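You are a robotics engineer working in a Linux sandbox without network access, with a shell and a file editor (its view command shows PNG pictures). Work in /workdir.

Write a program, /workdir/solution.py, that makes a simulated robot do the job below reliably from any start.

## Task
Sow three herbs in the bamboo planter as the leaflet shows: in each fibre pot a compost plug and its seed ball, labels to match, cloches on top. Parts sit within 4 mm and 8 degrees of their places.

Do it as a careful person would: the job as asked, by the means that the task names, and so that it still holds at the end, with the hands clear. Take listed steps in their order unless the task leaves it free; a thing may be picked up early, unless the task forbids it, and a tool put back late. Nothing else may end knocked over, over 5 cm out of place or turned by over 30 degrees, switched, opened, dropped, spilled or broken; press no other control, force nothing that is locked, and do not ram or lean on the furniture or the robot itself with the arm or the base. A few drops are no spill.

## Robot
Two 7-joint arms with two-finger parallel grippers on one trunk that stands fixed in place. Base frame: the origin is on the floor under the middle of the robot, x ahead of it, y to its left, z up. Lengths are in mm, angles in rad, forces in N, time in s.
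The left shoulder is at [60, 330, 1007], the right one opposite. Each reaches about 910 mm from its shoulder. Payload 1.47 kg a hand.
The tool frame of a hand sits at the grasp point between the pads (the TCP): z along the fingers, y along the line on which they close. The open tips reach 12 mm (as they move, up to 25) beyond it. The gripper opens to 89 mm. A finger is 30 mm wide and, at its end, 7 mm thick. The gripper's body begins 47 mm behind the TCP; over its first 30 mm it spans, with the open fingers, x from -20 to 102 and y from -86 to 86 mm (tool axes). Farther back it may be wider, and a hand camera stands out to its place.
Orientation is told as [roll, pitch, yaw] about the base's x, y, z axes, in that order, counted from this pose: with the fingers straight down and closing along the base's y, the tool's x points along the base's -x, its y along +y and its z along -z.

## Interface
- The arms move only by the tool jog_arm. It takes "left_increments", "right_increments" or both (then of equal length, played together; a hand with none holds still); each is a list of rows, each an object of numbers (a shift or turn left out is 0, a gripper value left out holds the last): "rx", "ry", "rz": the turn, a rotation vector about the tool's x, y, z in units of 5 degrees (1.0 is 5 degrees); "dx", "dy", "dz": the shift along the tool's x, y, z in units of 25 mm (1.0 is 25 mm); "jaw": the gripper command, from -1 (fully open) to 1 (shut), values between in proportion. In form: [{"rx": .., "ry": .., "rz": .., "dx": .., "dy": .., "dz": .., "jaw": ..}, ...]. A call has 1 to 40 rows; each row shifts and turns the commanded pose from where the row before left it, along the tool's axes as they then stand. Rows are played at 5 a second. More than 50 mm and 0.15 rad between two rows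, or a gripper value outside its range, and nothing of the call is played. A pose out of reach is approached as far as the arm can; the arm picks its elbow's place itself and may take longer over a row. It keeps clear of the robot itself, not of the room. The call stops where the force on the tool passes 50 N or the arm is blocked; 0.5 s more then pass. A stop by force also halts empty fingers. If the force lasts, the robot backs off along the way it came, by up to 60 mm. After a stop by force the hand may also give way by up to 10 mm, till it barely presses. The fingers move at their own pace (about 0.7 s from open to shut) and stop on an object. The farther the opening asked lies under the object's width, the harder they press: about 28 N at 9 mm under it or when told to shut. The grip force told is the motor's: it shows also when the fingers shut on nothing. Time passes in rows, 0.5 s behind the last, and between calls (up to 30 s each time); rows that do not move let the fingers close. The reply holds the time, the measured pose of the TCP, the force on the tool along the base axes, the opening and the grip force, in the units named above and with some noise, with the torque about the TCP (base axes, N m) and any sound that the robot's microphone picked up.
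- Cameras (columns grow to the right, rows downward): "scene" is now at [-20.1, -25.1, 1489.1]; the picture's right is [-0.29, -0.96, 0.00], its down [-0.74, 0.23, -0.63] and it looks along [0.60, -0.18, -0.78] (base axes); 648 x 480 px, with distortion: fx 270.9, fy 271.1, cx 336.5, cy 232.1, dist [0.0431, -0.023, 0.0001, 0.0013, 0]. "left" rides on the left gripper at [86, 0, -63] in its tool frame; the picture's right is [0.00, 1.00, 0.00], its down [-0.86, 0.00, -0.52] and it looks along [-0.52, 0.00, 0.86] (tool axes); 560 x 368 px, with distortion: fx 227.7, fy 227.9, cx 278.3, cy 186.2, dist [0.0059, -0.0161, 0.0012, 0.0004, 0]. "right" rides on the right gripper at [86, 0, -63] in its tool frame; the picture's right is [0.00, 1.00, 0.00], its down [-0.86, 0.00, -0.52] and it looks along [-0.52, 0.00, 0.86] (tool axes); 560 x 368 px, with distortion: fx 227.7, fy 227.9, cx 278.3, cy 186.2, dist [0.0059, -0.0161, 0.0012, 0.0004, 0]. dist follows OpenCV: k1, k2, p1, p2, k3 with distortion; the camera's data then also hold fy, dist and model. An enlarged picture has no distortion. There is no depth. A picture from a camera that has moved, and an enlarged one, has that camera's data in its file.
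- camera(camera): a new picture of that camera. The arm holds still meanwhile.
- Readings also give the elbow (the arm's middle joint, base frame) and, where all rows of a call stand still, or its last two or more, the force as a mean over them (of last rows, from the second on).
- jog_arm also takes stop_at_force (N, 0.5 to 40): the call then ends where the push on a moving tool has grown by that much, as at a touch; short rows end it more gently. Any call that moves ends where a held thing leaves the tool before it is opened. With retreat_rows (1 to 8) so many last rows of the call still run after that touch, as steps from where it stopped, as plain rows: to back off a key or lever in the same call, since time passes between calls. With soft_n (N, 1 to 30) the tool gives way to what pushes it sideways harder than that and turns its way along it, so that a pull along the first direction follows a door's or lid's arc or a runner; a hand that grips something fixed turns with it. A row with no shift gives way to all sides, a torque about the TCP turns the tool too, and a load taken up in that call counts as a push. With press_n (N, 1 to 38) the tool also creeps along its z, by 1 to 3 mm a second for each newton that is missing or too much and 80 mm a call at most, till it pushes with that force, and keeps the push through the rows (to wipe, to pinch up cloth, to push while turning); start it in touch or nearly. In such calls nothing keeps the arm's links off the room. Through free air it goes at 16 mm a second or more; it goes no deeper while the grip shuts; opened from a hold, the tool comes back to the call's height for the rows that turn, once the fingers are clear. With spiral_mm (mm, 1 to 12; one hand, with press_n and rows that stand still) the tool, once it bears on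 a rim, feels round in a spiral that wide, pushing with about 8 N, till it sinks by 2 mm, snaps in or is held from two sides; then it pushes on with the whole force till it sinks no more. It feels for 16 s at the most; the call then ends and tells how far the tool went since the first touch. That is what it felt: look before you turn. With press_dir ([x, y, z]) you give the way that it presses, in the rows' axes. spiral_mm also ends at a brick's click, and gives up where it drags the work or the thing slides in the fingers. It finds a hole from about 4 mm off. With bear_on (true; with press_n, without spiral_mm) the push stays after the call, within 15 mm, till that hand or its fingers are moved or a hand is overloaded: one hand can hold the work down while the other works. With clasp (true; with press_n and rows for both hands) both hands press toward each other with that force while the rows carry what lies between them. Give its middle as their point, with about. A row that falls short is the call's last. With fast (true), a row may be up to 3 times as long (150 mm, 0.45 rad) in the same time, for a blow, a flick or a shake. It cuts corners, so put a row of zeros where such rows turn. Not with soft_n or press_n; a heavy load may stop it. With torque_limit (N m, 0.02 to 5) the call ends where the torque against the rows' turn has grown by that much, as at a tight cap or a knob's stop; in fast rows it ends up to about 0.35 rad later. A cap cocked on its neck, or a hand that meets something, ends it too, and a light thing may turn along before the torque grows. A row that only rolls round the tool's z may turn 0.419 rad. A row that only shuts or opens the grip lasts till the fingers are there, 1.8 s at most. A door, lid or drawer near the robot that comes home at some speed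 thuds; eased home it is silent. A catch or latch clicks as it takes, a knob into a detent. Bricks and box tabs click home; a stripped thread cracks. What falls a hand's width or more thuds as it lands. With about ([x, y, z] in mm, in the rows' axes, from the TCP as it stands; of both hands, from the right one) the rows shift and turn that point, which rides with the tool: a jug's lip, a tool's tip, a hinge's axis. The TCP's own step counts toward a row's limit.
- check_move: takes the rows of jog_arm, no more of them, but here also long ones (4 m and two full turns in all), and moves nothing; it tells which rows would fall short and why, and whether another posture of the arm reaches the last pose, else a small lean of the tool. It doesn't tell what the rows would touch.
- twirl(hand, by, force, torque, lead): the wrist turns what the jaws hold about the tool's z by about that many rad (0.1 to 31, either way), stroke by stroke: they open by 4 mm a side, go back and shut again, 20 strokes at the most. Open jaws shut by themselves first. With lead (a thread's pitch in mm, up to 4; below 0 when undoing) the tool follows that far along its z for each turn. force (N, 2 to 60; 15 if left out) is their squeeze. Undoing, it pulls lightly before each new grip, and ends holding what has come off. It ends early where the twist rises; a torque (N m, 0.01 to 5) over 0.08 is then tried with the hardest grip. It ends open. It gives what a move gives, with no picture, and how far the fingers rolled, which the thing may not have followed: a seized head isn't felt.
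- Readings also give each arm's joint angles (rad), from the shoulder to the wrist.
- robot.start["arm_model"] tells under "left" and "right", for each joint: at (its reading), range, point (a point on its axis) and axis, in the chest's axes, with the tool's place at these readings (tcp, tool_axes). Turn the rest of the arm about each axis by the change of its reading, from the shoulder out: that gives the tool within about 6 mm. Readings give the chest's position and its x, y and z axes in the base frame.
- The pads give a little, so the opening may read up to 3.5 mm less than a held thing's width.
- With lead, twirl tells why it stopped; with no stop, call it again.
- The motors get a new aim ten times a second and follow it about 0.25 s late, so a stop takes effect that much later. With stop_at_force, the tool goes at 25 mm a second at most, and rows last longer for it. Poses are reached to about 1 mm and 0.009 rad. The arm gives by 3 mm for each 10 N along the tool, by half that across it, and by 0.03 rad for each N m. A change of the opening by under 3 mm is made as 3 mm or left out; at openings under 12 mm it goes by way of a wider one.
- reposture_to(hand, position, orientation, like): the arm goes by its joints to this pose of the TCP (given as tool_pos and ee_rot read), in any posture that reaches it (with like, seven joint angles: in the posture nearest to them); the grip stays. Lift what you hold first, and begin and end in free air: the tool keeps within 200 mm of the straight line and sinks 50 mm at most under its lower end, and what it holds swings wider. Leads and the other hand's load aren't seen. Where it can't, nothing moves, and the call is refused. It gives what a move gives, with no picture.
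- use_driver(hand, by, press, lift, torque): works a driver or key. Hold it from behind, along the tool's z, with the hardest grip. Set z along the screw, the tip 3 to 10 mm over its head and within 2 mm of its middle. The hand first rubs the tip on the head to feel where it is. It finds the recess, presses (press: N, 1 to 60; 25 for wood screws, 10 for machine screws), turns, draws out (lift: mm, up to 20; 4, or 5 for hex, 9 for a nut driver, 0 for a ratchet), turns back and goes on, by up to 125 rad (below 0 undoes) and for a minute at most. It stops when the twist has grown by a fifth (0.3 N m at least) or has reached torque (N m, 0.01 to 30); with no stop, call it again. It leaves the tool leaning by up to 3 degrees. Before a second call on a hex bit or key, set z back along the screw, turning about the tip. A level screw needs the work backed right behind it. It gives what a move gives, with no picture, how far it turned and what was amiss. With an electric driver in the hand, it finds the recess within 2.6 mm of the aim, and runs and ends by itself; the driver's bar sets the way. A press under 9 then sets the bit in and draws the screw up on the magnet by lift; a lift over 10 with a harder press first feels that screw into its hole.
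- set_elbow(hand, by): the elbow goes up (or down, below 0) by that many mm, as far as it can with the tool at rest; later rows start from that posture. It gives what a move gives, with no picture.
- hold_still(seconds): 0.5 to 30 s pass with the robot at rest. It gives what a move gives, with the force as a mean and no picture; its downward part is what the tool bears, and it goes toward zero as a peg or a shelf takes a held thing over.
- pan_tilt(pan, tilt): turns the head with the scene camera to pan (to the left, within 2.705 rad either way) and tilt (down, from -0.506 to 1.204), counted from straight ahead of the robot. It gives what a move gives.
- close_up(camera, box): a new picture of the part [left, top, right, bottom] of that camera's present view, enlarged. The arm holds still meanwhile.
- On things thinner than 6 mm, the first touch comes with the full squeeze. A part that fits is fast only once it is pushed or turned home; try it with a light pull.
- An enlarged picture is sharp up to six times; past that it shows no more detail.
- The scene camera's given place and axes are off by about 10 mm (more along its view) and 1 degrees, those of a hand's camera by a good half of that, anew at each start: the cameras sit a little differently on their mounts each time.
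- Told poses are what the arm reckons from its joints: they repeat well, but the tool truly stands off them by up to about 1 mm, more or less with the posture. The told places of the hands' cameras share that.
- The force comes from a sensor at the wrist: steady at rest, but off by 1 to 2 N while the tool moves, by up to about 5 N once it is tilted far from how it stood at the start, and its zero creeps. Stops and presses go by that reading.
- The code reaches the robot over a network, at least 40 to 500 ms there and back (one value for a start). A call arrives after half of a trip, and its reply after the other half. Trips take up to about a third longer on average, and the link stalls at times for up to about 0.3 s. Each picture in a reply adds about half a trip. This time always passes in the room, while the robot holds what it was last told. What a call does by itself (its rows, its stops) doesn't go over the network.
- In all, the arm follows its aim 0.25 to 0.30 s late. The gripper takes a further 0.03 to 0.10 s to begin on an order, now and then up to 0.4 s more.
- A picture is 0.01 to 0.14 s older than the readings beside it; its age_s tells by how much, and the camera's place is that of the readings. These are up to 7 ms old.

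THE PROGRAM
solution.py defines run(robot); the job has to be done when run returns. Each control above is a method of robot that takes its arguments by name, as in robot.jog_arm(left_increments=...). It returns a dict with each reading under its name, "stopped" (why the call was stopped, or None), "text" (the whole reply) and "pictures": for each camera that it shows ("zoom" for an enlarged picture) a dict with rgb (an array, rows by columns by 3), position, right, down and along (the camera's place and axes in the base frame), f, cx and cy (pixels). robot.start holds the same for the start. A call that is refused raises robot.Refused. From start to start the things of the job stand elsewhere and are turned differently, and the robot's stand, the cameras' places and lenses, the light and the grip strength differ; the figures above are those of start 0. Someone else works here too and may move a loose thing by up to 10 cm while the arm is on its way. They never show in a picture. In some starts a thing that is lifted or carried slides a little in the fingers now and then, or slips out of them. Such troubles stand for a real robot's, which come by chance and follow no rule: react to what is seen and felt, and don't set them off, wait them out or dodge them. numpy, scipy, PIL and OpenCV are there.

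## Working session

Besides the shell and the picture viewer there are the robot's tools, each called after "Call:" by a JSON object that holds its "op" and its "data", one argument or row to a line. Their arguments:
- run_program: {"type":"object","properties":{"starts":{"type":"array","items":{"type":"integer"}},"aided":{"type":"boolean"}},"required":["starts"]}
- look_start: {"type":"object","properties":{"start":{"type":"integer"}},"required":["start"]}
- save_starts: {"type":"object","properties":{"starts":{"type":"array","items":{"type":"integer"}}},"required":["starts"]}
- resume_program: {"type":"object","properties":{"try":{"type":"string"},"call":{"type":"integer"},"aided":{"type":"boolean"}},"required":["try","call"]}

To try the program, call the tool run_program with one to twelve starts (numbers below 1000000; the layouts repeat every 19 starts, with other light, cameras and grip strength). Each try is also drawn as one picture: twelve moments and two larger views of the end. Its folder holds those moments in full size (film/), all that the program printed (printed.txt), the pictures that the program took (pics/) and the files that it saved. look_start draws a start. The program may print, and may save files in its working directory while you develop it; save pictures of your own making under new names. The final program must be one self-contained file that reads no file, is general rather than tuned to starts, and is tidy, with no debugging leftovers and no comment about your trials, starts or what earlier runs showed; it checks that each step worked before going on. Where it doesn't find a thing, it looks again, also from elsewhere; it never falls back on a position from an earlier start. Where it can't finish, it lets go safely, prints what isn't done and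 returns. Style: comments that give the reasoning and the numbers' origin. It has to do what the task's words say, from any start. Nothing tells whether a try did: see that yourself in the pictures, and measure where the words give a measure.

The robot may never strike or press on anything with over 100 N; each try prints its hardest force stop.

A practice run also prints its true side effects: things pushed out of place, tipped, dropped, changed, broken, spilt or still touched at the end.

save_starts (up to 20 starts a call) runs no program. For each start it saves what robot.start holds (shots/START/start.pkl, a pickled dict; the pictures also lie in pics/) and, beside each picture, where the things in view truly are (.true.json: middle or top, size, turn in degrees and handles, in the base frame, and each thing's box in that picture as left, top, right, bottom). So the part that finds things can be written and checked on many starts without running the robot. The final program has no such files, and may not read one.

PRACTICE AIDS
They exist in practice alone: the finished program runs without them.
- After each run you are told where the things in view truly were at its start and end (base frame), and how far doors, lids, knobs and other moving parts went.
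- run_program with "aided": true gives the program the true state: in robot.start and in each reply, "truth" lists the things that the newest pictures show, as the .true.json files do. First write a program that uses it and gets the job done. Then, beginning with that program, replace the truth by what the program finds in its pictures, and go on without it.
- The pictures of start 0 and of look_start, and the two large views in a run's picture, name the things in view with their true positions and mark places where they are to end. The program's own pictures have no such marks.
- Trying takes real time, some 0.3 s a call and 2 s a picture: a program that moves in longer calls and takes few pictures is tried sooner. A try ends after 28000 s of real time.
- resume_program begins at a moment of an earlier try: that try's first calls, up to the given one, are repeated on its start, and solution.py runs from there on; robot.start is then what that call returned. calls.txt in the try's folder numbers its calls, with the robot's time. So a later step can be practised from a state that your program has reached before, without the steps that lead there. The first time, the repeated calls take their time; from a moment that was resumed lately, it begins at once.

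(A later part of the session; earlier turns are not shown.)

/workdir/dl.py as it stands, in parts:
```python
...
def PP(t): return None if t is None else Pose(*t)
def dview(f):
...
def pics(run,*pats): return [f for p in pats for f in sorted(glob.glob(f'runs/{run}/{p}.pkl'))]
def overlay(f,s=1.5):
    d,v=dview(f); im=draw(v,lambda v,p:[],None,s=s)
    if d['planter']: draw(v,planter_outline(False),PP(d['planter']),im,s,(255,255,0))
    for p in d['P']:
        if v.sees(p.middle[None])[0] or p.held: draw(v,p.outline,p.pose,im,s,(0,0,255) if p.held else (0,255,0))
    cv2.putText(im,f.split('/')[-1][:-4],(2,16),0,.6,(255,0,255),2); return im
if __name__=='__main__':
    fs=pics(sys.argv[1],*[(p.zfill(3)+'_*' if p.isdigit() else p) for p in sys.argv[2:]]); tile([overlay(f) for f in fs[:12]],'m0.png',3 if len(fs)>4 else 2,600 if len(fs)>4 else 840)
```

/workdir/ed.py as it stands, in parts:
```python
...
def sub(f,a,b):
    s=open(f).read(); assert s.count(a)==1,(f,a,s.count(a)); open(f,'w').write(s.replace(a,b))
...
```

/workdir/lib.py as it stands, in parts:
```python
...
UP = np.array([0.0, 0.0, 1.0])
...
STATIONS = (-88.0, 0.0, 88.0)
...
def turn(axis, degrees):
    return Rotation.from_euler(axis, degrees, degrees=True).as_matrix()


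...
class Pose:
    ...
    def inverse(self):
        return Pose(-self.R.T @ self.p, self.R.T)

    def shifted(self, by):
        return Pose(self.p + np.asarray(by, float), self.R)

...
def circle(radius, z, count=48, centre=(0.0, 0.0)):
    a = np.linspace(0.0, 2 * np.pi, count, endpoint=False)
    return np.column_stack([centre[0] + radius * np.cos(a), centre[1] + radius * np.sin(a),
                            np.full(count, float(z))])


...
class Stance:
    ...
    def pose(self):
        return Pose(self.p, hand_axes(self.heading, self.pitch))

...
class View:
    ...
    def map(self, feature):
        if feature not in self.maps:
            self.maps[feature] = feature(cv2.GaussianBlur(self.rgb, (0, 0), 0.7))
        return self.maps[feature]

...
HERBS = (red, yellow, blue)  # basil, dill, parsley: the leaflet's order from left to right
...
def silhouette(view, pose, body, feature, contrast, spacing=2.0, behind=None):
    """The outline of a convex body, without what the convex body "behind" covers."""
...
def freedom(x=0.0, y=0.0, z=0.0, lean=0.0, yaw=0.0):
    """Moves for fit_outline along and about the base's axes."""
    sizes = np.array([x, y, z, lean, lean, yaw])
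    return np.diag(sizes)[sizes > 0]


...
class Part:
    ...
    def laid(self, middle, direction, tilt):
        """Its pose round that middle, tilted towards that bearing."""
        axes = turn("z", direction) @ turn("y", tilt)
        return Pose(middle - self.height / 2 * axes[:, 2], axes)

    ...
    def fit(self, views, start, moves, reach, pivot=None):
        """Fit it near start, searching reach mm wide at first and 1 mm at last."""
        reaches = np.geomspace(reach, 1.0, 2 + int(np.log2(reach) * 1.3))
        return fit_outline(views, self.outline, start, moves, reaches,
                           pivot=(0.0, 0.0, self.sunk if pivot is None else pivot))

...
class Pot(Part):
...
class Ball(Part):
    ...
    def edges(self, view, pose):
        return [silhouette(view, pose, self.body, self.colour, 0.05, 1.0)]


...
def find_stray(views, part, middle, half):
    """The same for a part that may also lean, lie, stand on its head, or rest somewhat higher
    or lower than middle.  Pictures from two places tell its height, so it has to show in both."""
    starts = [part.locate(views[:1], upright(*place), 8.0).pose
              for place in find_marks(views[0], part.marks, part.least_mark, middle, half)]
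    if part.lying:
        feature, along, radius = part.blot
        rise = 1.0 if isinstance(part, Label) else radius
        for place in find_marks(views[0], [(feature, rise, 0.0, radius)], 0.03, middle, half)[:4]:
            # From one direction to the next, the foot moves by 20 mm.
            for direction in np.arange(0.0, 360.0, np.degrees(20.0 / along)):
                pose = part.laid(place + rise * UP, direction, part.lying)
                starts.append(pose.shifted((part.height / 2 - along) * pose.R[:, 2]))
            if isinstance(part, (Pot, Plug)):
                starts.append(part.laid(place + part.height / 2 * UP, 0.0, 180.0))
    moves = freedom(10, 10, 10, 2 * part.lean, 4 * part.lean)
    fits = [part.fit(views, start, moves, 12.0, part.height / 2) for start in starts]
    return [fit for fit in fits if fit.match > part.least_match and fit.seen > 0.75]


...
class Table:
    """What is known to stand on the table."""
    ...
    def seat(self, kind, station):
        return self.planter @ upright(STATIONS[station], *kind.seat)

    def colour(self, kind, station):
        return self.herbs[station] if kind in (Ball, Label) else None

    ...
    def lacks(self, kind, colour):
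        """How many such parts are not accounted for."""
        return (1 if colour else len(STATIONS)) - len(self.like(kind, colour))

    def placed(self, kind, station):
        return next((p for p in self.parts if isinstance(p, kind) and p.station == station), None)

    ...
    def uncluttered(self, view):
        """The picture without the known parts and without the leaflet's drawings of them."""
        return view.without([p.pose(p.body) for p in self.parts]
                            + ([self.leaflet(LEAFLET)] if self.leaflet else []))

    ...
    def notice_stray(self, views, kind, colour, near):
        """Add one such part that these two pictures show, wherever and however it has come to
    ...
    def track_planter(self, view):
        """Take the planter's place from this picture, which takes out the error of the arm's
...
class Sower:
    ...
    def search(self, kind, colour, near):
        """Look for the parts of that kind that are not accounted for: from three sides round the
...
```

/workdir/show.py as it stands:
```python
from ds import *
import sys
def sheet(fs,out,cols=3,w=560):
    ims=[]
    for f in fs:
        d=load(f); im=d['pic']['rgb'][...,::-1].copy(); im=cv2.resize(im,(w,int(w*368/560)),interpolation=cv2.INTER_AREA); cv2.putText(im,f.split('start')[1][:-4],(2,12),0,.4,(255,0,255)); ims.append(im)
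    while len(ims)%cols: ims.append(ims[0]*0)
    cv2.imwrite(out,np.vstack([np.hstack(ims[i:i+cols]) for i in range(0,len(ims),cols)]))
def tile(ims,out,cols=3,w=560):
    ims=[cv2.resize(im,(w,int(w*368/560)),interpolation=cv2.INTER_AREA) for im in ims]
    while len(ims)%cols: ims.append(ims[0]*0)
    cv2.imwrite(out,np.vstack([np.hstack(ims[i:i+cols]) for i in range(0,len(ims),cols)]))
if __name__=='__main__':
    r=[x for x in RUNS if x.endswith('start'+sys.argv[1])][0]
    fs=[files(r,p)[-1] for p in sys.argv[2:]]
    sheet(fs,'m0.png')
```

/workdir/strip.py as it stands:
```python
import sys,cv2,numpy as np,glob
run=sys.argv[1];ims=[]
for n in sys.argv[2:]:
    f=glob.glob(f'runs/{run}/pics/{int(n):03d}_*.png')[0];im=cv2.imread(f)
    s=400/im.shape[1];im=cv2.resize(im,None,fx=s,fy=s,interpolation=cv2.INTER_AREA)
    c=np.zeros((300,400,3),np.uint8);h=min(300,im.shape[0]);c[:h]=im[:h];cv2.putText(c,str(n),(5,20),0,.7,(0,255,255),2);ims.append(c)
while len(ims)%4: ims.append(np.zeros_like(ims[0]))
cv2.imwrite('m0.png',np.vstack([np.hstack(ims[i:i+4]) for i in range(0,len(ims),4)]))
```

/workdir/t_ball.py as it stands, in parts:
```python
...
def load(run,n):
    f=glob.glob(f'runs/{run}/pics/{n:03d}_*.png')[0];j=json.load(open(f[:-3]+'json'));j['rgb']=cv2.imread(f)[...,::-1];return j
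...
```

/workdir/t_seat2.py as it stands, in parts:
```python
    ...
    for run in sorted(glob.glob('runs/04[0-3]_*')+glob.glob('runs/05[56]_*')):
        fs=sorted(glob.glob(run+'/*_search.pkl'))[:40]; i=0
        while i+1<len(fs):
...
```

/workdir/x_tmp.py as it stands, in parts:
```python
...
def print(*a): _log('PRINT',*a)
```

View /workdir/m0.png

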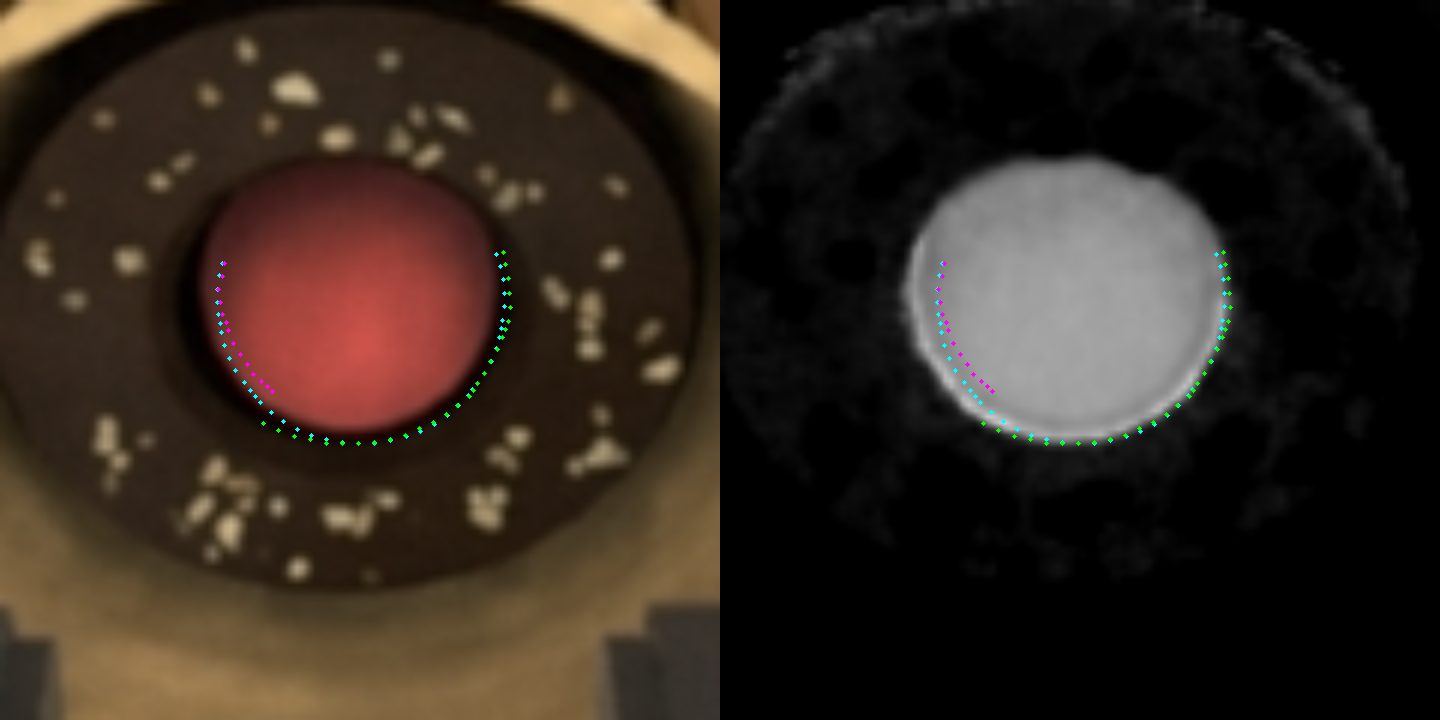

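```bash
cd /workdir; cat > t_ball2.py <<'EOF'
from dl import *
import lib,sys,re,functools
from multiprocessing import Pool
@functools.cache
def lit(colour,p):
    return lambda rgb: colour(rgb)*(rgb.max(axis=2)/150.0)**p
def mk(p,c):
    class B(lib.Ball):
        def edges(self,view,pose): return [lib.silhouette(view,pose,self.body,lit(self.colour,p) if p else self.colour,c,1.0)]
    return B
V={'now':mk(0,.05),'p.5':mk(.5,.03),'p1':mk(1,.02),'p1b':mk(1,.03)}
def fitseat(T,kind,col,st,views):
    p=kind(col); p.sunk=p.buried; seat=T.seat(p,st)
    f=max((p.fit(views,seat.shifted(by),lib.freedom(4,4,.5,0),5.0) for by in [np.zeros(3),*lib.circle(3.,0.,5)]),key=lambda f:f.match)
    return f,f.pose([0,0,9])
def job(a):
    L=[dview(f) for f in a]; e=L[-1][0]; views=[v for _,v in L]
    T=lib.Table(PP(e['planter'])); T.parts=e['P']; out=[]
    if len(a)==1:
        T.track_planter(views[0])
        st=int(re.search(r'Ball(\d)_',a[0])[1]); col=lib.HERBS[st]; err=None
        tr=[t for t in (e['truth'] or []) if col.__name__+' seed' in t['name']]
        pl=[t for t in (e['truth'] or []) if 'planter' in t['name']]
        for k,B in V.items():
            f,m=fitseat(T,B,col,st,views)
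            if tr and pl: err=(m-T.planter.p)[:2]-(np.array(tr[0]['centre'])-pl[0]['centre'])[:2]
            out.append((k,'inspect',f.match,None if err is None else np.linalg.norm(err),a[0]))
        return out
    for st in range(3):
        if T.placed(lib.Plug,st) and not T.placed(lib.Cloche,st):
            for k,B in V.items():
                f,m=fitseat(T,B,lib.HERBS[st],st,views)
                if f.seen>=.3: out.append((k,'there' if T.placed(lib.Ball,st) else 'absent',f.match,None,a[1]+str(st)))
    return out
if __name__=='__main__':
    jobs=[(f,) for f in glob.glob('runs/*/*Ball?_inspect.pkl')]
    for run in sorted(glob.glob('runs/0[345]*')):
        fs=sorted(glob.glob(run+'/*_search.pkl'))[:12]; i=0
        while i+1<len(fs):
            if int(fs[i+1].split('/')[-1][:3])==int(fs[i].split('/')[-1][:3])+1: jobs.append((fs[i],fs[i+1])); i+=2
            else: i+=1
    def safe(a):
        try: return job(a)
        except Exception as x: return []
    R=sum(Pool(8).map(safe,jobs),[])
    import pickle;pickle.dump(R,open('ball.pkl','wb'))
    for k in V:
        for th in ('inspect','there','absent'):
            m=np.sort([r[2] for r in R if r[0]==k and r[1]==th]); E=np.array([r[3] for r in R if r[0]==k and r[1]==th and r[3] is not None])
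            if len(m): print(k,th,len(m),'low',m[:8].round(2),'med',np.median(m).round(2),'high',m[-5:].round(2),('err',len(E),np.percentile(E,[50,90,100]).round(2)) if len(E) else '')
EOF
timeout 550 python t_ball2.py
```

```text
now inspect 217 low [0.   0.61 0.72 0.72 0.72 0.74 0.74 0.74] med 0.88 high [1. 1. 1. 1. 1.] ('err', 99, array([1.28, 1.94, 3.82]))
now there 222 low [0.   0.64 0.64 0.66 0.67 0.67 0.68 0.68] med 0.87 high [1. 1. 1. 1. 1.] 
now absent 17 low [0. 0. 0. 0. 0. 0. 0. 0.] med 0.0 high [0.   0.43 0.48 0.67 0.79] 
p.5 inspect 217 low [0.   0.59 0.86 0.91 0.93 0.93 0.93 0.95] med 1.0 high [1. 1. 1. 1. 1.] ('err', 99, array([0.83, 1.32, 3.84]))
p.5 there 221 low [0.   0.75 0.78 0.8  0.81 0.83 0.83 0.84] med 1.0 high [1. 1. 1. 1. 1.] 
p.5 absent 17 low [0. 0. 0. 0. 0. 0. 0. 0.] med 0.0 high [0.   0.   0.   0.15 0.21] 
p1 inspect 217 low [0.   0.56 1.   1.   1.   1.   1.   1.  ] med 1.0 high [1. 1. 1. 1. 1.] ('err', 99, array([0.52, 0.94, 3.75]))
p1 there 221 low [0.   0.89 0.9  0.96 0.96 0.96 0.96 0.96] med 1.0 high [1. 1. 1. 1. 1.] 
p1 absent 17 low [0. 0. 0. 0. 0. 0. 0. 0.] med 0.0 high [0. 0. 0. 0. 0.] 
p1b inspect 217 low [0.   0.37 1.   1.   1.   1.   1.   1.  ] med 1.0 high [1. 1. 1. 1. 1.] ('err', 99, array([0.52, 0.94, 3.6 ]))
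p1b there 221 low [0.   0.89 0.9  0.96 0.96 0.96 0.96 0.96] med 1.0 high [1. 1. 1. 1. 1.] 
p1b absent 17 low [0. 0. 0. 0. 0. 0. 0. 0.] med 0.0 high [0. 0. 0. 0. 0.] 
```

```bash
cd /workdir; python -c "
import pickle
R=pickle.load(open('ball.pkl','rb'))
for r in R:
    if r[0]=='p1b' and (r[1]!='absent' and r[2]<.92 or (r[3] or 0)>1.4): print(r)
"; timeout 500 python t_seat2.py
```

```text
('p1b', 'inspect', 0.36585365853658536, np.float64(3.5959375175826525), 'runs/010_start0/297_Ball1_inspect.pkl')
('p1b', 'inspect', 0.0, np.float64(2.1426401927922436), 'runs/010_start0/301_Ball0_inspect.pkl')
('p1b', 'there', 0.9038461538461539, None, 'runs/034_start17/004_search.pkl1')
('p1b', 'there', 0.8921568627450981, None, 'runs/038_start14/056_search.pkl1')
('p1b', 'there', 0.0, None, 'runs/053_start63/041_search.pkl1')
Pot inspect 39 low [0.85 0.86 0.88 0.88] median 0.91 high [0.94 0.94 0.95 0.95 0.96]
Pot absent 84 low [0.11 0.11 0.11 0.12] median 0.19 high [0.26 0.27 0.3  0.31 0.31]
Plug inspect 42 low [0.72 0.78 0.83 0.85] median 0.91 high [0.96 0.96 0.96 0.96 0.99]
Plug absent 46 low [0.22 0.22 0.22 0.24] median 0.36 high [0.44 0.46 0.46 0.5  0.54]
Ball inspect 39 low [0.72 0.78 0.79 0.79] median 0.9 high [1. 1. 1. 1. 1.]
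Ball absent 14 low [0. 0. 0. 0.] median 0.1 high [0.33 0.38 0.43 0.48 0.64]
Label inspect 39 low [0.78 0.84 0.89 0.9 ] median 0.99 high [1. 1. 1. 1. 1.]
Label absent 88 low [0. 0. 0. 0.] median 0.0 high [0.24 0.29 0.3  0.82 1.  ]
Cloche inspect 38 low [0.86 0.86 0.87 0.88] median 0.94 high [1. 1. 1. 1. 1.]
Cloche absent 57 low [0.   0.06 0.07 0.07] median 0.11 high [0.2  0.2  0.22 0.22 0.23]
```

```bash
cd /workdir; cat ed.py; python - <<'EOF'
from ed import *
sub(B,'''@functools.cache
def unprinted(colour):''','''@functools.cache
def lit(colour):
    """That colour's map by brightness.  Against black, a ratio reaches as far as the blur does."""
    return lambda rgb: colour(rgb) * rgb.max(axis=2) / 150.0


@functools.cache
def unprinted(colour):''')
sub(C,'''        return [silhouette(view, pose, self.body, self.colour, 0.05, 1.0)]''','''        feature, contrast = (lit(self.colour), 0.025) if self.sunk else (self.colour, 0.05)
        return [silhouette(view, pose, self.body, feature, contrast, 1.0)]''')
EOF
cat src/[a-z]_*.py > lib.py; python - <<'EOF'
from dl import *
fs=['runs/010_start0/297_Ball1_inspect.pkl','runs/010_start0/301_Ball0_inspect.pkl','runs/053_start63/041_search.pkl']
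tile([overlay(f) for f in fs],'m0.png',3,600)
EOF
```

```text
A,B,C,D,E=['/workdir/src/'+n+'.py' for n in('a_head','b_view','c_parts','d_arm','e_job')]
def sub(f,a,b):
    s=open(f).read(); assert s.count(a)==1,(f,a,s.count(a)); open(f,'w').write(s.replace(a,b))
def between(f,a,b,new):
    s=open(f).read(); i=s.index(a); j=s.index(b,i); open(f,'w').write(s[:i]+new+s[j:])
```

View /workdir/m0.png

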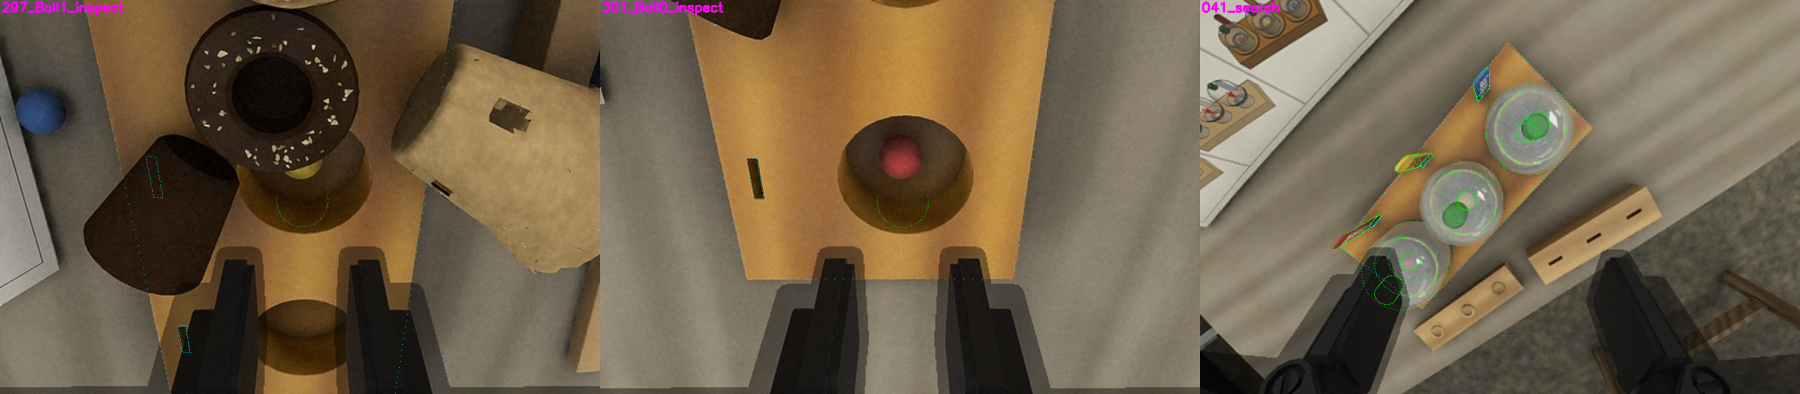

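```bash
cd /workdir; for s in 105 110 100 103; do ls runs/060_start$s/pics | grep png | sed 's/.png//;s/_zoom/z/;s/_right/R/' | tr '\n' ' '; echo; done
```

```text
000_left 000R 000_scene 003_scene 004z 008z 009R 012z 013R 016z 017R 021z 022R 028z 037z 042z 047z 056z 062z 067z 076z 082z 087z 089z 097z 101z 106z 108z 115z 121z 126z 128z 135z 139z 144z 151z 155z 160z 166z 173z 177z 184z 188z 192z 194z 195z 202z 211z 216z 218z 220z 227z 233z 237z 240z 242z 248z 258z 262z 266R 270R 272R 277z 279z 285z 287z 291z 296z 302z 308z 312z 318z 323z 
000_left 000R 000_scene 004_scene 005z 009z 010R 013z 014R 017z 018R 022z 023R 029z 039z 046z 052z 061z 067z 072z 081z 086z 091z 098z 104z 112z 117z 121R 126R 128R 133z 135z 142z 147z 151z 153z 160z 166z 170z 177z 184z 188z 190z 197z 201z 206z 208z 214z 219z 222z 224z 225z 232z 239z 244z 246z 248z 254z 263z 267z 269z 270z 277z 285z 290z 292z 298z 305z 309z 315z 321z 325z 327z 333z 339z 
000_left 000R 000_scene 003_scene 004z 008z 009R 012z 013R 016z 017R 021z 022R 028z 037z 042z 047z 056z 062z 067z 076z 080z 085z 088z 095z 103z 108z 110z 117z 124z 132z 137z 139z 146z 151z 156z 163z 168z 173z 179z 186z 190z 197z 202z 206z 208z 214z 220z 224z 226z 228z 235z 245z 249z 251z 253z 261R 265R 267R 272z 274z 276z 283z 288z 292z 294z 301z 305z 309z 311z 318z 320z 324z 328z 330z 337z 341z 
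000_left 000R 000_scene 004_scene 005z 009z 010R 013z 014R 017z 018R 022z 023R 029z 038z 046z 051z 053z 062z 069z 074z 076z 085z 086z 093z 098z 100z 107z 113z 118z 120z 127z 132z 137z 139z 150R 155R 157R 162z 164z 175R 178R 182z 185z 196R 198R 203z 205z 211z 217z 221z 228z 234z 239z 245z 251z 256z 262z 268z 271z 273z 279z 280z 287z 291z 293z 295z 302z 304z 311z 315z 318z 320z 326z 327z 334z 339z 345z 350z 355z 361z 366z 371z 377z 382z 
```

```bash
cd /workdir; python strip.py 060_start105 17 262 270 277; cp m0.png m1.png; python strip.py 060_start110 14 117 126 133; cp m0.png m2.png;  python strip.py 060_start100 253 261 265 272; cp m0.png m3.png; python strip.py 060_start103 139 155 162 178;python -c "
import cv2,numpy as np
cv2.imwrite('m0.png',np.vstack([cv2.imread(f'm{i}.png') for i in (1,2,3,0)]))"
```

```text
(no output)
```

View /workdir/m0.png

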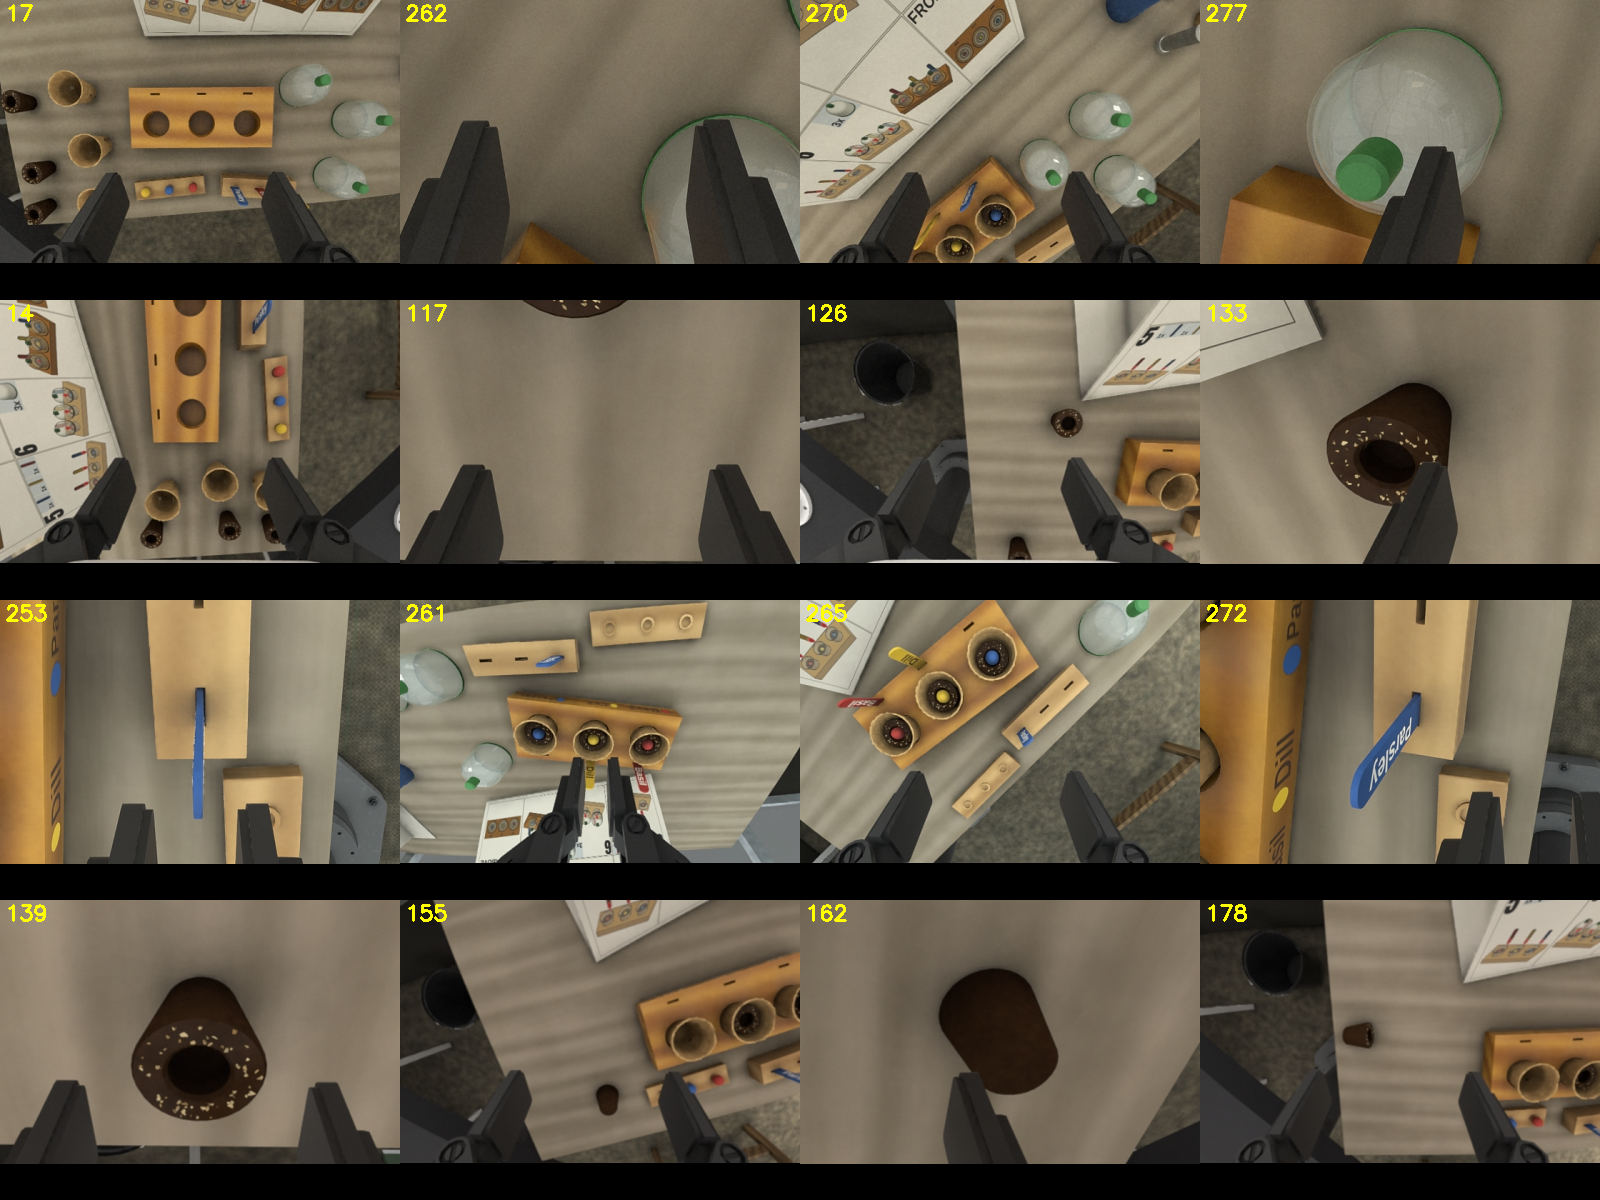

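```bash
cd /workdir; python dl.py 059_start6 13 14 15 16 17 18 19 21 23; grep -n "STRAY True\|PRINT\|PLAN" runs/059_start6/log.txt | cut -c1-190
```

```text
9:[18 34s] PLAN fibre pot 2 [471. -93. 740.] Pot tilt 0 take 180 0 put 150 0 [ 710. -289.  805.] True
21:[32 74s] PRINT Station 3: the fibre pot slipped out of the fingers.
107:[79 258s] PLAN fibre pot 2 [527. -20. 740.] Pot tilt 0 take 150 0 put 150 0 [ 710. -289.  805.] True
203:[142 456s] PLAN fibre pot 1 [ 408. -160.  740.] Pot tilt 0 take 150 0 put 150 0 [ 636. -241.  805.] True
215:[152 484s] PRINT Station 2: the hand was stopped on its way.
230:[165 514s] STRAY True fibre pot Pot [ 360.69 -150.1   739.89] 0 None | est-true [-0.31  0.9   0.39] tilt 0
301:[206 664s] PLAN fibre pot 1 [ 361. -150.  740.] Pot tilt 0 take 150 0 put 150 0 [ 636. -241.  805.] True
320:[223 700s] PRINT Station 2: the planter is not where it was.
336:[236 731s] STRAY True fibre pot Pot [ 359.77 -146.69  739.89] 0 None | est-true [0.77 2.31 0.39] tilt 0
405:[275 880s] PLAN fibre pot 1 [ 360. -147.  740.] Pot tilt 0 take 150 0 put 150 0 [ 636. -241.  805.] True
421:[290 914s] PRINT Station 2: the hand was stopped on its way.
436:[303 943s] STRAY True fibre pot Pot [ 361.01 -146.66  739.89] 0 None | est-true [2.01 1.34 0.39] tilt 0
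507:[344 1095s] PLAN fibre pot 1 [ 361. -147.  740.] Pot tilt 0 take 150 0 put 150 0 [ 636. -241.  805.] True
526:[361 1129s] PRINT Station 2: the planter is not where it was.
542:[374 1160s] STRAY True fibre pot Pot [ 360.45 -147.44  739.89] 0 None | est-true [1.45 1.56 0.39] tilt 0
613:[415 1308s] PLAN fibre pot 1 [ 360. -147.  740.] Pot tilt 0 take 150 0 put 150 0 [ 635. -243.  805.] True
632:[432 1342s] PRINT Station 2: the planter is not where it was.
648:[445 1373s] STRAY True fibre pot Pot [ 360.25 -147.42  739.89] 0 None | est-true [1.25 1.58 0.39] tilt 0
718:[485 1523s] PLAN fibre pot 1 [ 360. -147.  740.] Pot tilt 0 take 150 0 put 150 0 [ 635. -243.  805.] True
737:[502 1557s] PRINT Station 2: the planter is not where it was.
796:[542 1690s] STRAY True fibre pot Pot [ 358.59 -149.61  739.89] 0 None | est-true [ 0.59 -0.61  0.39] tilt 0
821:[554 1744s] PLAN fibre pot 0 [ 359. -150.  740.] Pot tilt 0 take 150 0 put 150 0 [ 562. -194.  805.] True
854:[581 1806s] STRAY True fibre pot Pot [ 642.98 -179.45  794.06] 79 None | est-true [1.22 1.02 1.69] tilt 79
855:[581 1806s] PLAN fibre pot 1 [ 643. -179.  794.] Pot tilt 79 take 140 -25 put 150 54 [ 432. -122.  796.] False
878:[604 1861s] STRAY True fibre pot Pot [ 438.66 -127.14  739.89] 0 None | est-true [-0.34  0.86  0.39] tilt 0
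879:[604 1861s] PLAN fibre pot 1 [ 439. -127.  740.] Pot tilt 0 take 150 0 put 150 0 [ 636. -241.  805.] True
900:[621 1901s] PLAN compost plug 2 [444.  27. 740.] Plug tilt 0 take 150 0 put 150 0 [ 710. -289.  832.] True
911:[634 1923s] PRINT Station 3: the compost plug slipped out of the fingers.
924:[645 1944s] STRAY True compost plug Plug [544.55  38.18 782.89] 180 None | est-true [-0.45  0.18  0.39] tilt 180
925:[645 1944s] PLAN compost plug 2 [376. -40. 740.] Plug tilt 0 take 150 0 put 150 0 [ 708. -292.  832.] True
936:[658 1969s] PRINT Station 3: the compost plug slipped out of the fingers.
949:[669 1991s] STRAY True compost plug Plug [419.94 -25.67 754.97] 80 None | est-true [-0.19 -0.02 -0.3 ] tilt 80
950:[669 1991s] PLAN compost plug 2 [312. -75. 740.] Plug tilt 0 take 150 0 put 150 0 [ 708. -293.  832.] True
983:[694 2039s] PLAN compost plug 1 [545.  38. 783.] Plug tilt 180 take 225 30 put 135 -33 [313. -76. 777.] False
1004:[713 2083s] STRAY True compost plug Plug [ 339.34 -113.32  754.97] 80 None | est-true [ 0.33 -1.   -0.3 ] tilt 80
1005:[713 2083s] PLAN compost plug 1 [420. -26. 755.] Plug tilt 80 take 248 -35 put 150 45 [443. -25. 787.] False
1025:[731 2126s] STRAY True compost plug Plug [452.35 -28.78 739.89] 0 None | est-true [0.35 1.22 0.39] tilt 0
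1026:[731 2126s] PLAN compost plug 1 [452. -29. 740.] Plug tilt 0 take 150 0 put 150 0 [ 636. -241.  832.] True
1057:[757 2175s] PLAN compost plug 0 [ 339. -113.  755.] Plug tilt 80 take 154 44 put 150 -36 [319. -79. 789.] False
1077:[776 2217s] STRAY True compost plug Plug [311.38 -75.15 739.89] 0 None | est-true [-0.62 -0.15  0.39] tilt 0
1078:[776 2217s] PLAN compost plug 0 [311. -75. 740.] Plug tilt 0 take 150 0 put 150 0 [ 562. -193.  832.] True
```

View /workdir/m0.png

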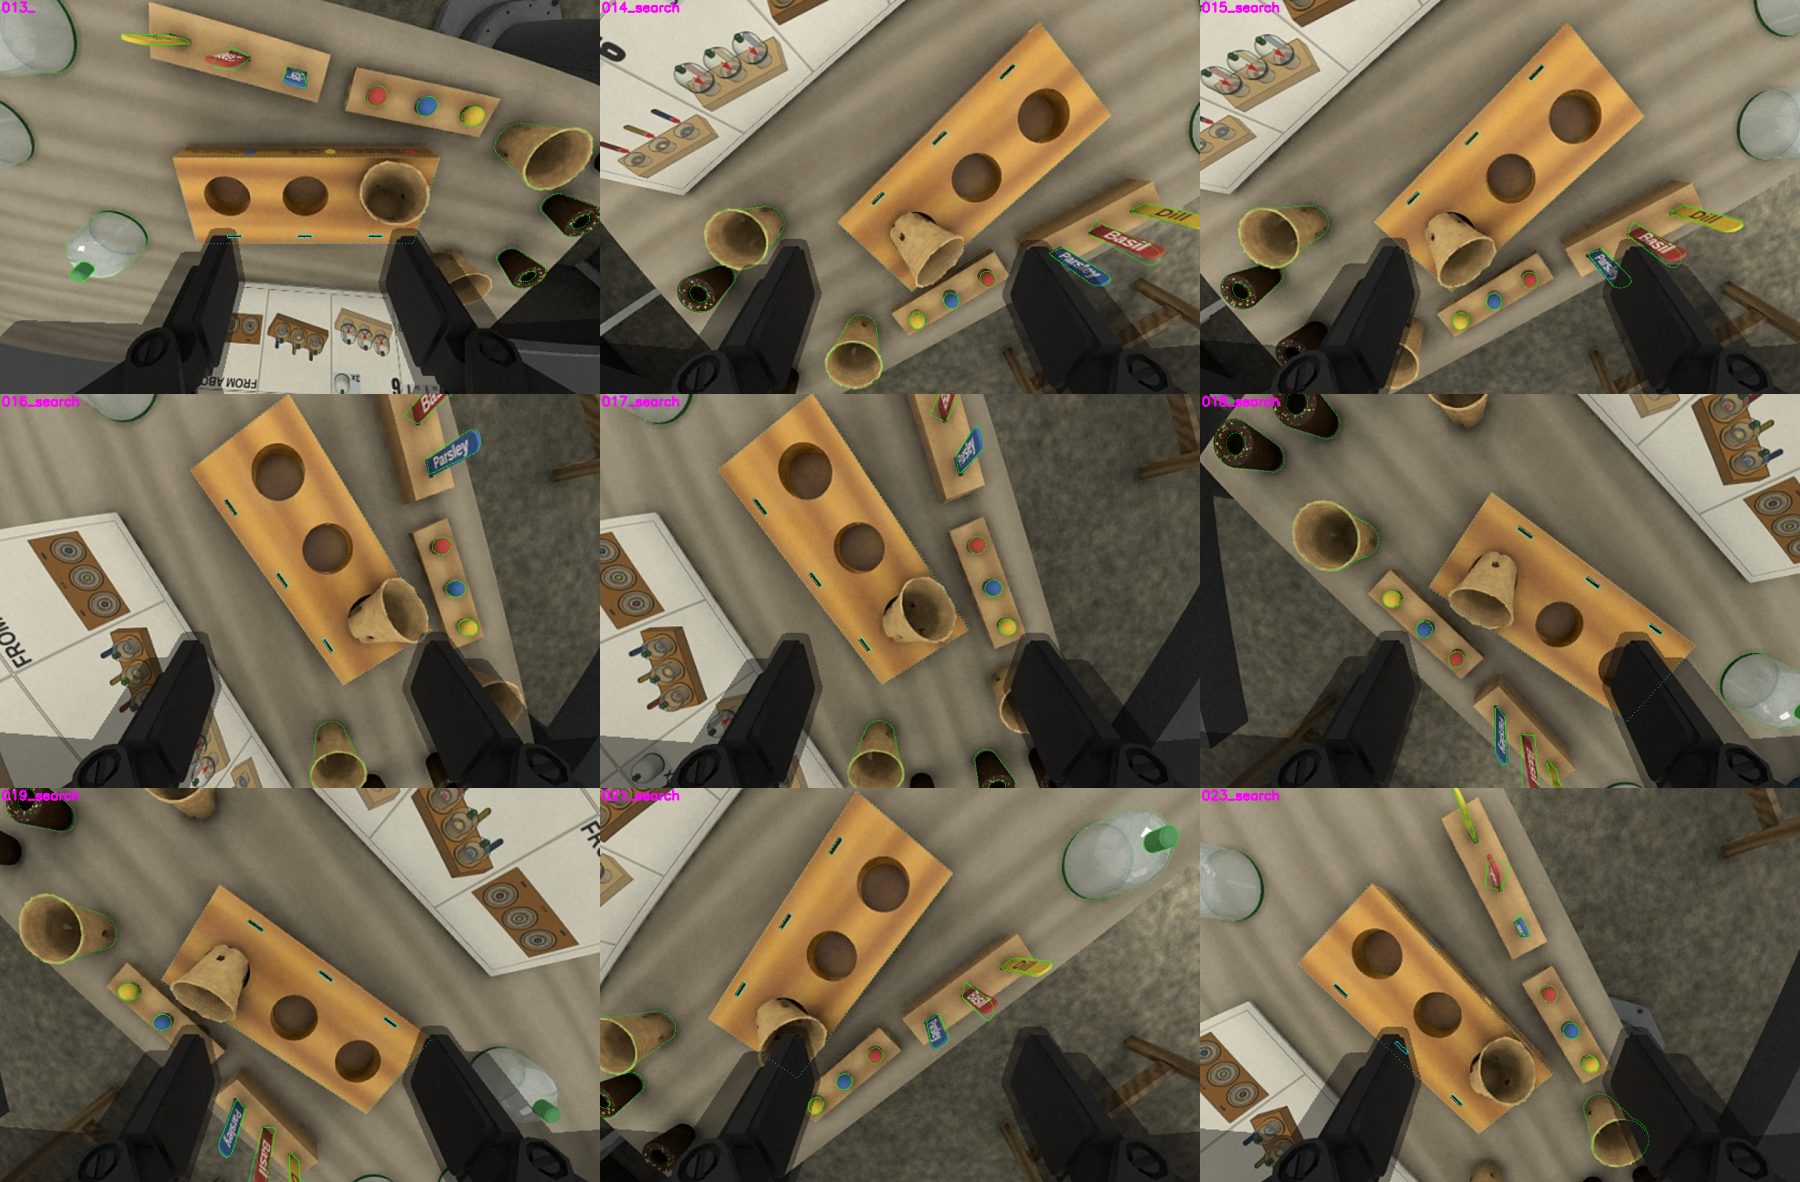

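```bash
cd /workdir; cat > t_cock.py <<'EOF'
from dl import *
import lib,time
for a,b in((14,15),(16,17),(18,19),(20,21),(22,23),(24,25)):
    L=[dview(pics('059_start6',f'{n:03d}_*')[0]) for n in(a,b)];e=L[-1][0]
    T=lib.Table(PP(e['planter']));T.parts=e['P'];T.leaflet=PP(e['leaflet']);views=[T.uncluttered(v) for _,v in L]
    tr=min([t for t in e['truth'] if 'pot' in t['name']],key=lambda t:np.linalg.norm(np.array(t['centre'])-T.planter.p))
    if a==14: print(tr,T.planter.inverse()(np.array(tr['centre'])))
    p=lib.Pot();moves=lib.freedom(10,10,10,10,20);t=time.time();R=[]
    for st in range(3):
      for tilt in (25,45):
        for d in range(0,360,45):
            mid=T.planter([lib.STATIONS[st],lib.WELL_Y,22.])+lib.turn('z',d)@[5.,0,0]
            f=p.fit(views,p.laid(mid,d,tilt),moves,12.,p.height/2);R.append((round(f.match,2),round(f.seen,2),st,tilt,d,round(f.pose.tilt),(f.pose([0,0,29.5])-tr['centre']).round(1).tolist()))
    R.sort(reverse=True);print(a,round(time.time()-t,1),R[:3],'| others',max(r[0] for r in R if r[2]))
EOF
python t_cock.py
```

```text
{'name': 'fibre pot', 'centre': [560.0, -200.0, 789.0], 'size': [62.0, 62.0, 58.0], 'yaw': -48.0, 'tilt': 46, 'foot_top_z': [738.0, 841.0]} [-86.65 -16.77  15.11]
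14 2.4 [(0.95, 1.0, 0, 45, 270, 44, [-0.6, -0.1, -0.1]), (0.95, 1.0, 0, 45, 225, 44, [-0.6, -0.1, 0.0]), (0.95, 1.0, 0, 25, 270, 44, [-0.7, -0.2, -0.2])] | others 0.33
16 2.4 [(0.97, 0.96, 0, 45, 270, 45, [-0.2, 0.1, 0.8]), (0.96, 0.96, 0, 45, 225, 44, [-0.2, 0.1, 0.9]), (0.96, 0.96, 0, 25, 270, 44, [-0.1, 0.1, 1.3])] | others 0.38
18 2.4 [(0.94, 1.0, 0, 25, 270, 44, [-0.4, -0.2, 0.9]), (0.94, 1.0, 0, 25, 225, 44, [-0.4, -0.1, 0.9]), (0.93, 1.0, 0, 45, 270, 44, [-0.3, -0.2, 1.1])] | others 0.45
20 2.4 [(0.95, 0.86, 0, 45, 225, 45, [-0.7, 0.2, 0.7]), (0.94, 0.86, 0, 45, 270, 44, [-0.7, 0.2, 0.7]), (0.94, 0.86, 0, 25, 225, 44, [-0.7, 0.2, 0.7])] | others 0.36
22 2.4 [(0.97, 0.97, 0, 45, 270, 45, [-0.6, -0.0, 1.2]), (0.97, 0.97, 0, 45, 225, 45, [-0.6, 0.0, 1.1]), (0.94, 0.97, 0, 25, 225, 44, [-0.7, 0.6, 0.6])] | others 0.36
24 2.4 [(0.97, 1.0, 0, 45, 270, 44, [-0.5, 0.1, 1.1]), (0.97, 1.0, 0, 45, 225, 44, [-0.5, 0.0, 1.0]), (0.97, 1.0, 0, 25, 225, 44, [-0.4, 0.1, 1.1])] | others 0.37
```

```bash
cd /workdir; cat t_stray.py; cp lib.py lib_old.py; python - <<'EOF'
from ed import *
sub(C,'''            # From one direction to the next, the foot moves by 20 mm.
            for direction in np.arange(0.0, 360.0, np.degrees(20.0 / along)):
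                pose = part.laid(place + rise * UP, direction, part.lying)
                starts.append(pose.shifted((part.height / 2 - along) * pose.R[:, 2]))
''','''            # From one direction to the next, the foot moves by 20 mm.  Caught in a well or
            # against something, the part stays halfway over.
            for direction, tilt in itertools.product(
                    np.arange(0.0, 360.0, np.degrees(20.0 / along)), (part.lying, 40.0)):
                pose = part.laid(place + rise * UP, direction, tilt)
                starts.append(pose.shifted((part.height / 2 - along) * pose.R[:, 2]))
''')
EOF
cat src/[a-z]_*.py > lib.py
cat > t_stray2.py <<'EOF'
"old against new stray search on all saved search pairs that have the truth"
import sys,re,time,importlib,pickle
from dl import *
import lib,lib_old
from multiprocessing import Pool
def run1(L_,a,kindname):
    out=[]
    L=[dview(f) for f in a];e=L[-1][0]
    T=L_.Table(PP(e['planter']));T.leaflet=PP(e['leaflet'])
    T.parts=[]
    for q in e['P']:
        p=getattr(L_,type(q).__name__)(q.colour and getattr(L_,q.colour.__name__),q.pose);p.station=q.station;p.sunk=q.sunk;T.parts.append(p)
    for kind in L_.STEPS:
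        for col in (L_.HERBS if kind in(L_.Ball,L_.Label) else (None,)):
            if T.lacks(kind,col)>0 and not out:
                t=time.time();r=T.notice_stray([v for _,v in L],kind,col,L[0][0]['pose'][0]);t=time.time()-t;d=None;tilt=None
                if r:
                    p=T.parts[-1];tr=[x for x in e['truth'] or [] if kind.name in x['name']]
                    tilt=round(p.pose.tilt)
                    if tr: x=min(tr,key=lambda x:np.linalg.norm(p.middle-x['centre']));d=round(np.linalg.norm(p.middle-x['centre']),1);tilt=(tilt,x['tilt'])
                out=[kind.__name__,r,d,tilt,round(t,1)]
    return out
def job(a):
    try: return a[1],run1(lib_old,a,''),run1(lib,a,'')
    except Exception as x: return a[1],[],[repr(x)]
if __name__=='__main__':
    jobs=[]
    for run in sorted(glob.glob('runs/0[345]*')):
        fs=sorted(glob.glob(run+'/*_search.pkl'))[:int(sys.argv[1])]; i=0
        while i+1<len(fs):
            if int(fs[i+1].split('/')[-1][:3])==int(fs[i].split('/')[-1][:3])+1: jobs.append((fs[i],fs[i+1])); i+=2
            else: i+=1
    print(len(jobs),flush=True)
    R=Pool(8).map(job,jobs,1);pickle.dump(R,open('stray2.pkl','wb'))
    for f,o,n in R:
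        if o[:2]!=n[:2] or (o and o[2] is not None and n[2] is not None and abs(o[2]-n[2])>3): print(f[5:],o,n)
    for k in('Pot','Plug','Ball','Label','Cloche'): print(k,[(round(np.mean([r[i][4] for r in R if r[i][:1]==[k]] or [0]),1),sum(r[i][1] for r in R if r[i][:1]==[k]),sum(r[i][:1]==[k] for r in R)) for i in(1,2)])
EOF
nproc; OMP_NUM_THREADS=1 timeout 570 python t_stray2.py 12
```

```text
from dl import *
import sys,time
from multiprocessing import Pool
def job(fs):
    (d0,v0),(d,v1)=dview(fs[0]),dview(fs[1])
    T=Table(PP(d['planter'])); T.leaflet=PP(d['leaflet']); T.parts=d['P']
    out=[]
    near=(PP(d0['pose']).p+PP(d['pose']).p)/2
    for kind in STEPS:
        for c in HERBS if kind in(Ball,Label) else (None,):
            if not ALL and not T.lacks(kind,c): continue
            views=[T.uncluttered(v) for v in (v0,v1)]
            t0=time.process_time()
            for part in [kind(c)]+([FlatLabel(c)] if kind is Label else []):
                seen=[]
                for z in (T.z+part.stand/2,T.planter.p[2]):
                    for fit in sorted(find_stray(views,part,np.r_[near[:2],z],320.),key=lambda f:-f.match):
                        m=fit.pose([0,0,part.height/2])
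                        if not T.could_hold(part,fit.pose) or any(np.linalg.norm(m-s)<15 for s in seen): continue
                        seen.append(m)
                        out.append(f"{fs[0][5:-11]} {type(part).__name__} {c and c.__name__} lacks{T.lacks(kind,c)} m {fit.match:.2f} seen {fit.seen:.2f} {m.round()} tilt {fit.pose.tilt:.0f} gap {fit.pose(part.body)[:,2].min()-T.z:.1f}")
    return out
ALL='all' in sys.argv
if __name__=='__main__':
    jobs=[]
    for r in [a for a in sys.argv[1:] if a!='all']:
        for dd in sorted(glob.glob(f'runs/{r}_*')):
            fs=sorted(glob.glob(dd+'/*_search.pkl')); jobs+=list(zip(fs[::2],fs[1::2]))
    for o in Pool().map(job,jobs[:60]):
        for l in o: print(l)
2
210
```

```bash
cd /workdir; sed -i 's/Pool(8)/Pool(2)/' t_stray2.py; OMP_NUM_THREADS=1 python t_stray2.py 8 > stray2.txt 2>&1; cat stray2.txt
```

```text
Still running in the background as job /tmp/bash_jobs.1000/9011e6f3f39b (pid 11427).
```

```bash
cd /workdir; cat stray2.txt | sed 's/np.float64//g'
```

```text
159
Pot [((6.2), 41, 49), ((10.5), 41, 49)]
Plug [((2.2), 19, 19), ((3.8), 19, 19)]
Ball [((0.2), 4, 4), ((0.2), 4, 4)]
Label [((7.0), 49, 51), ((13.0), 49, 51)]
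Cloche [((3.6), 26, 36), ((6.7), 26, 36)]
```

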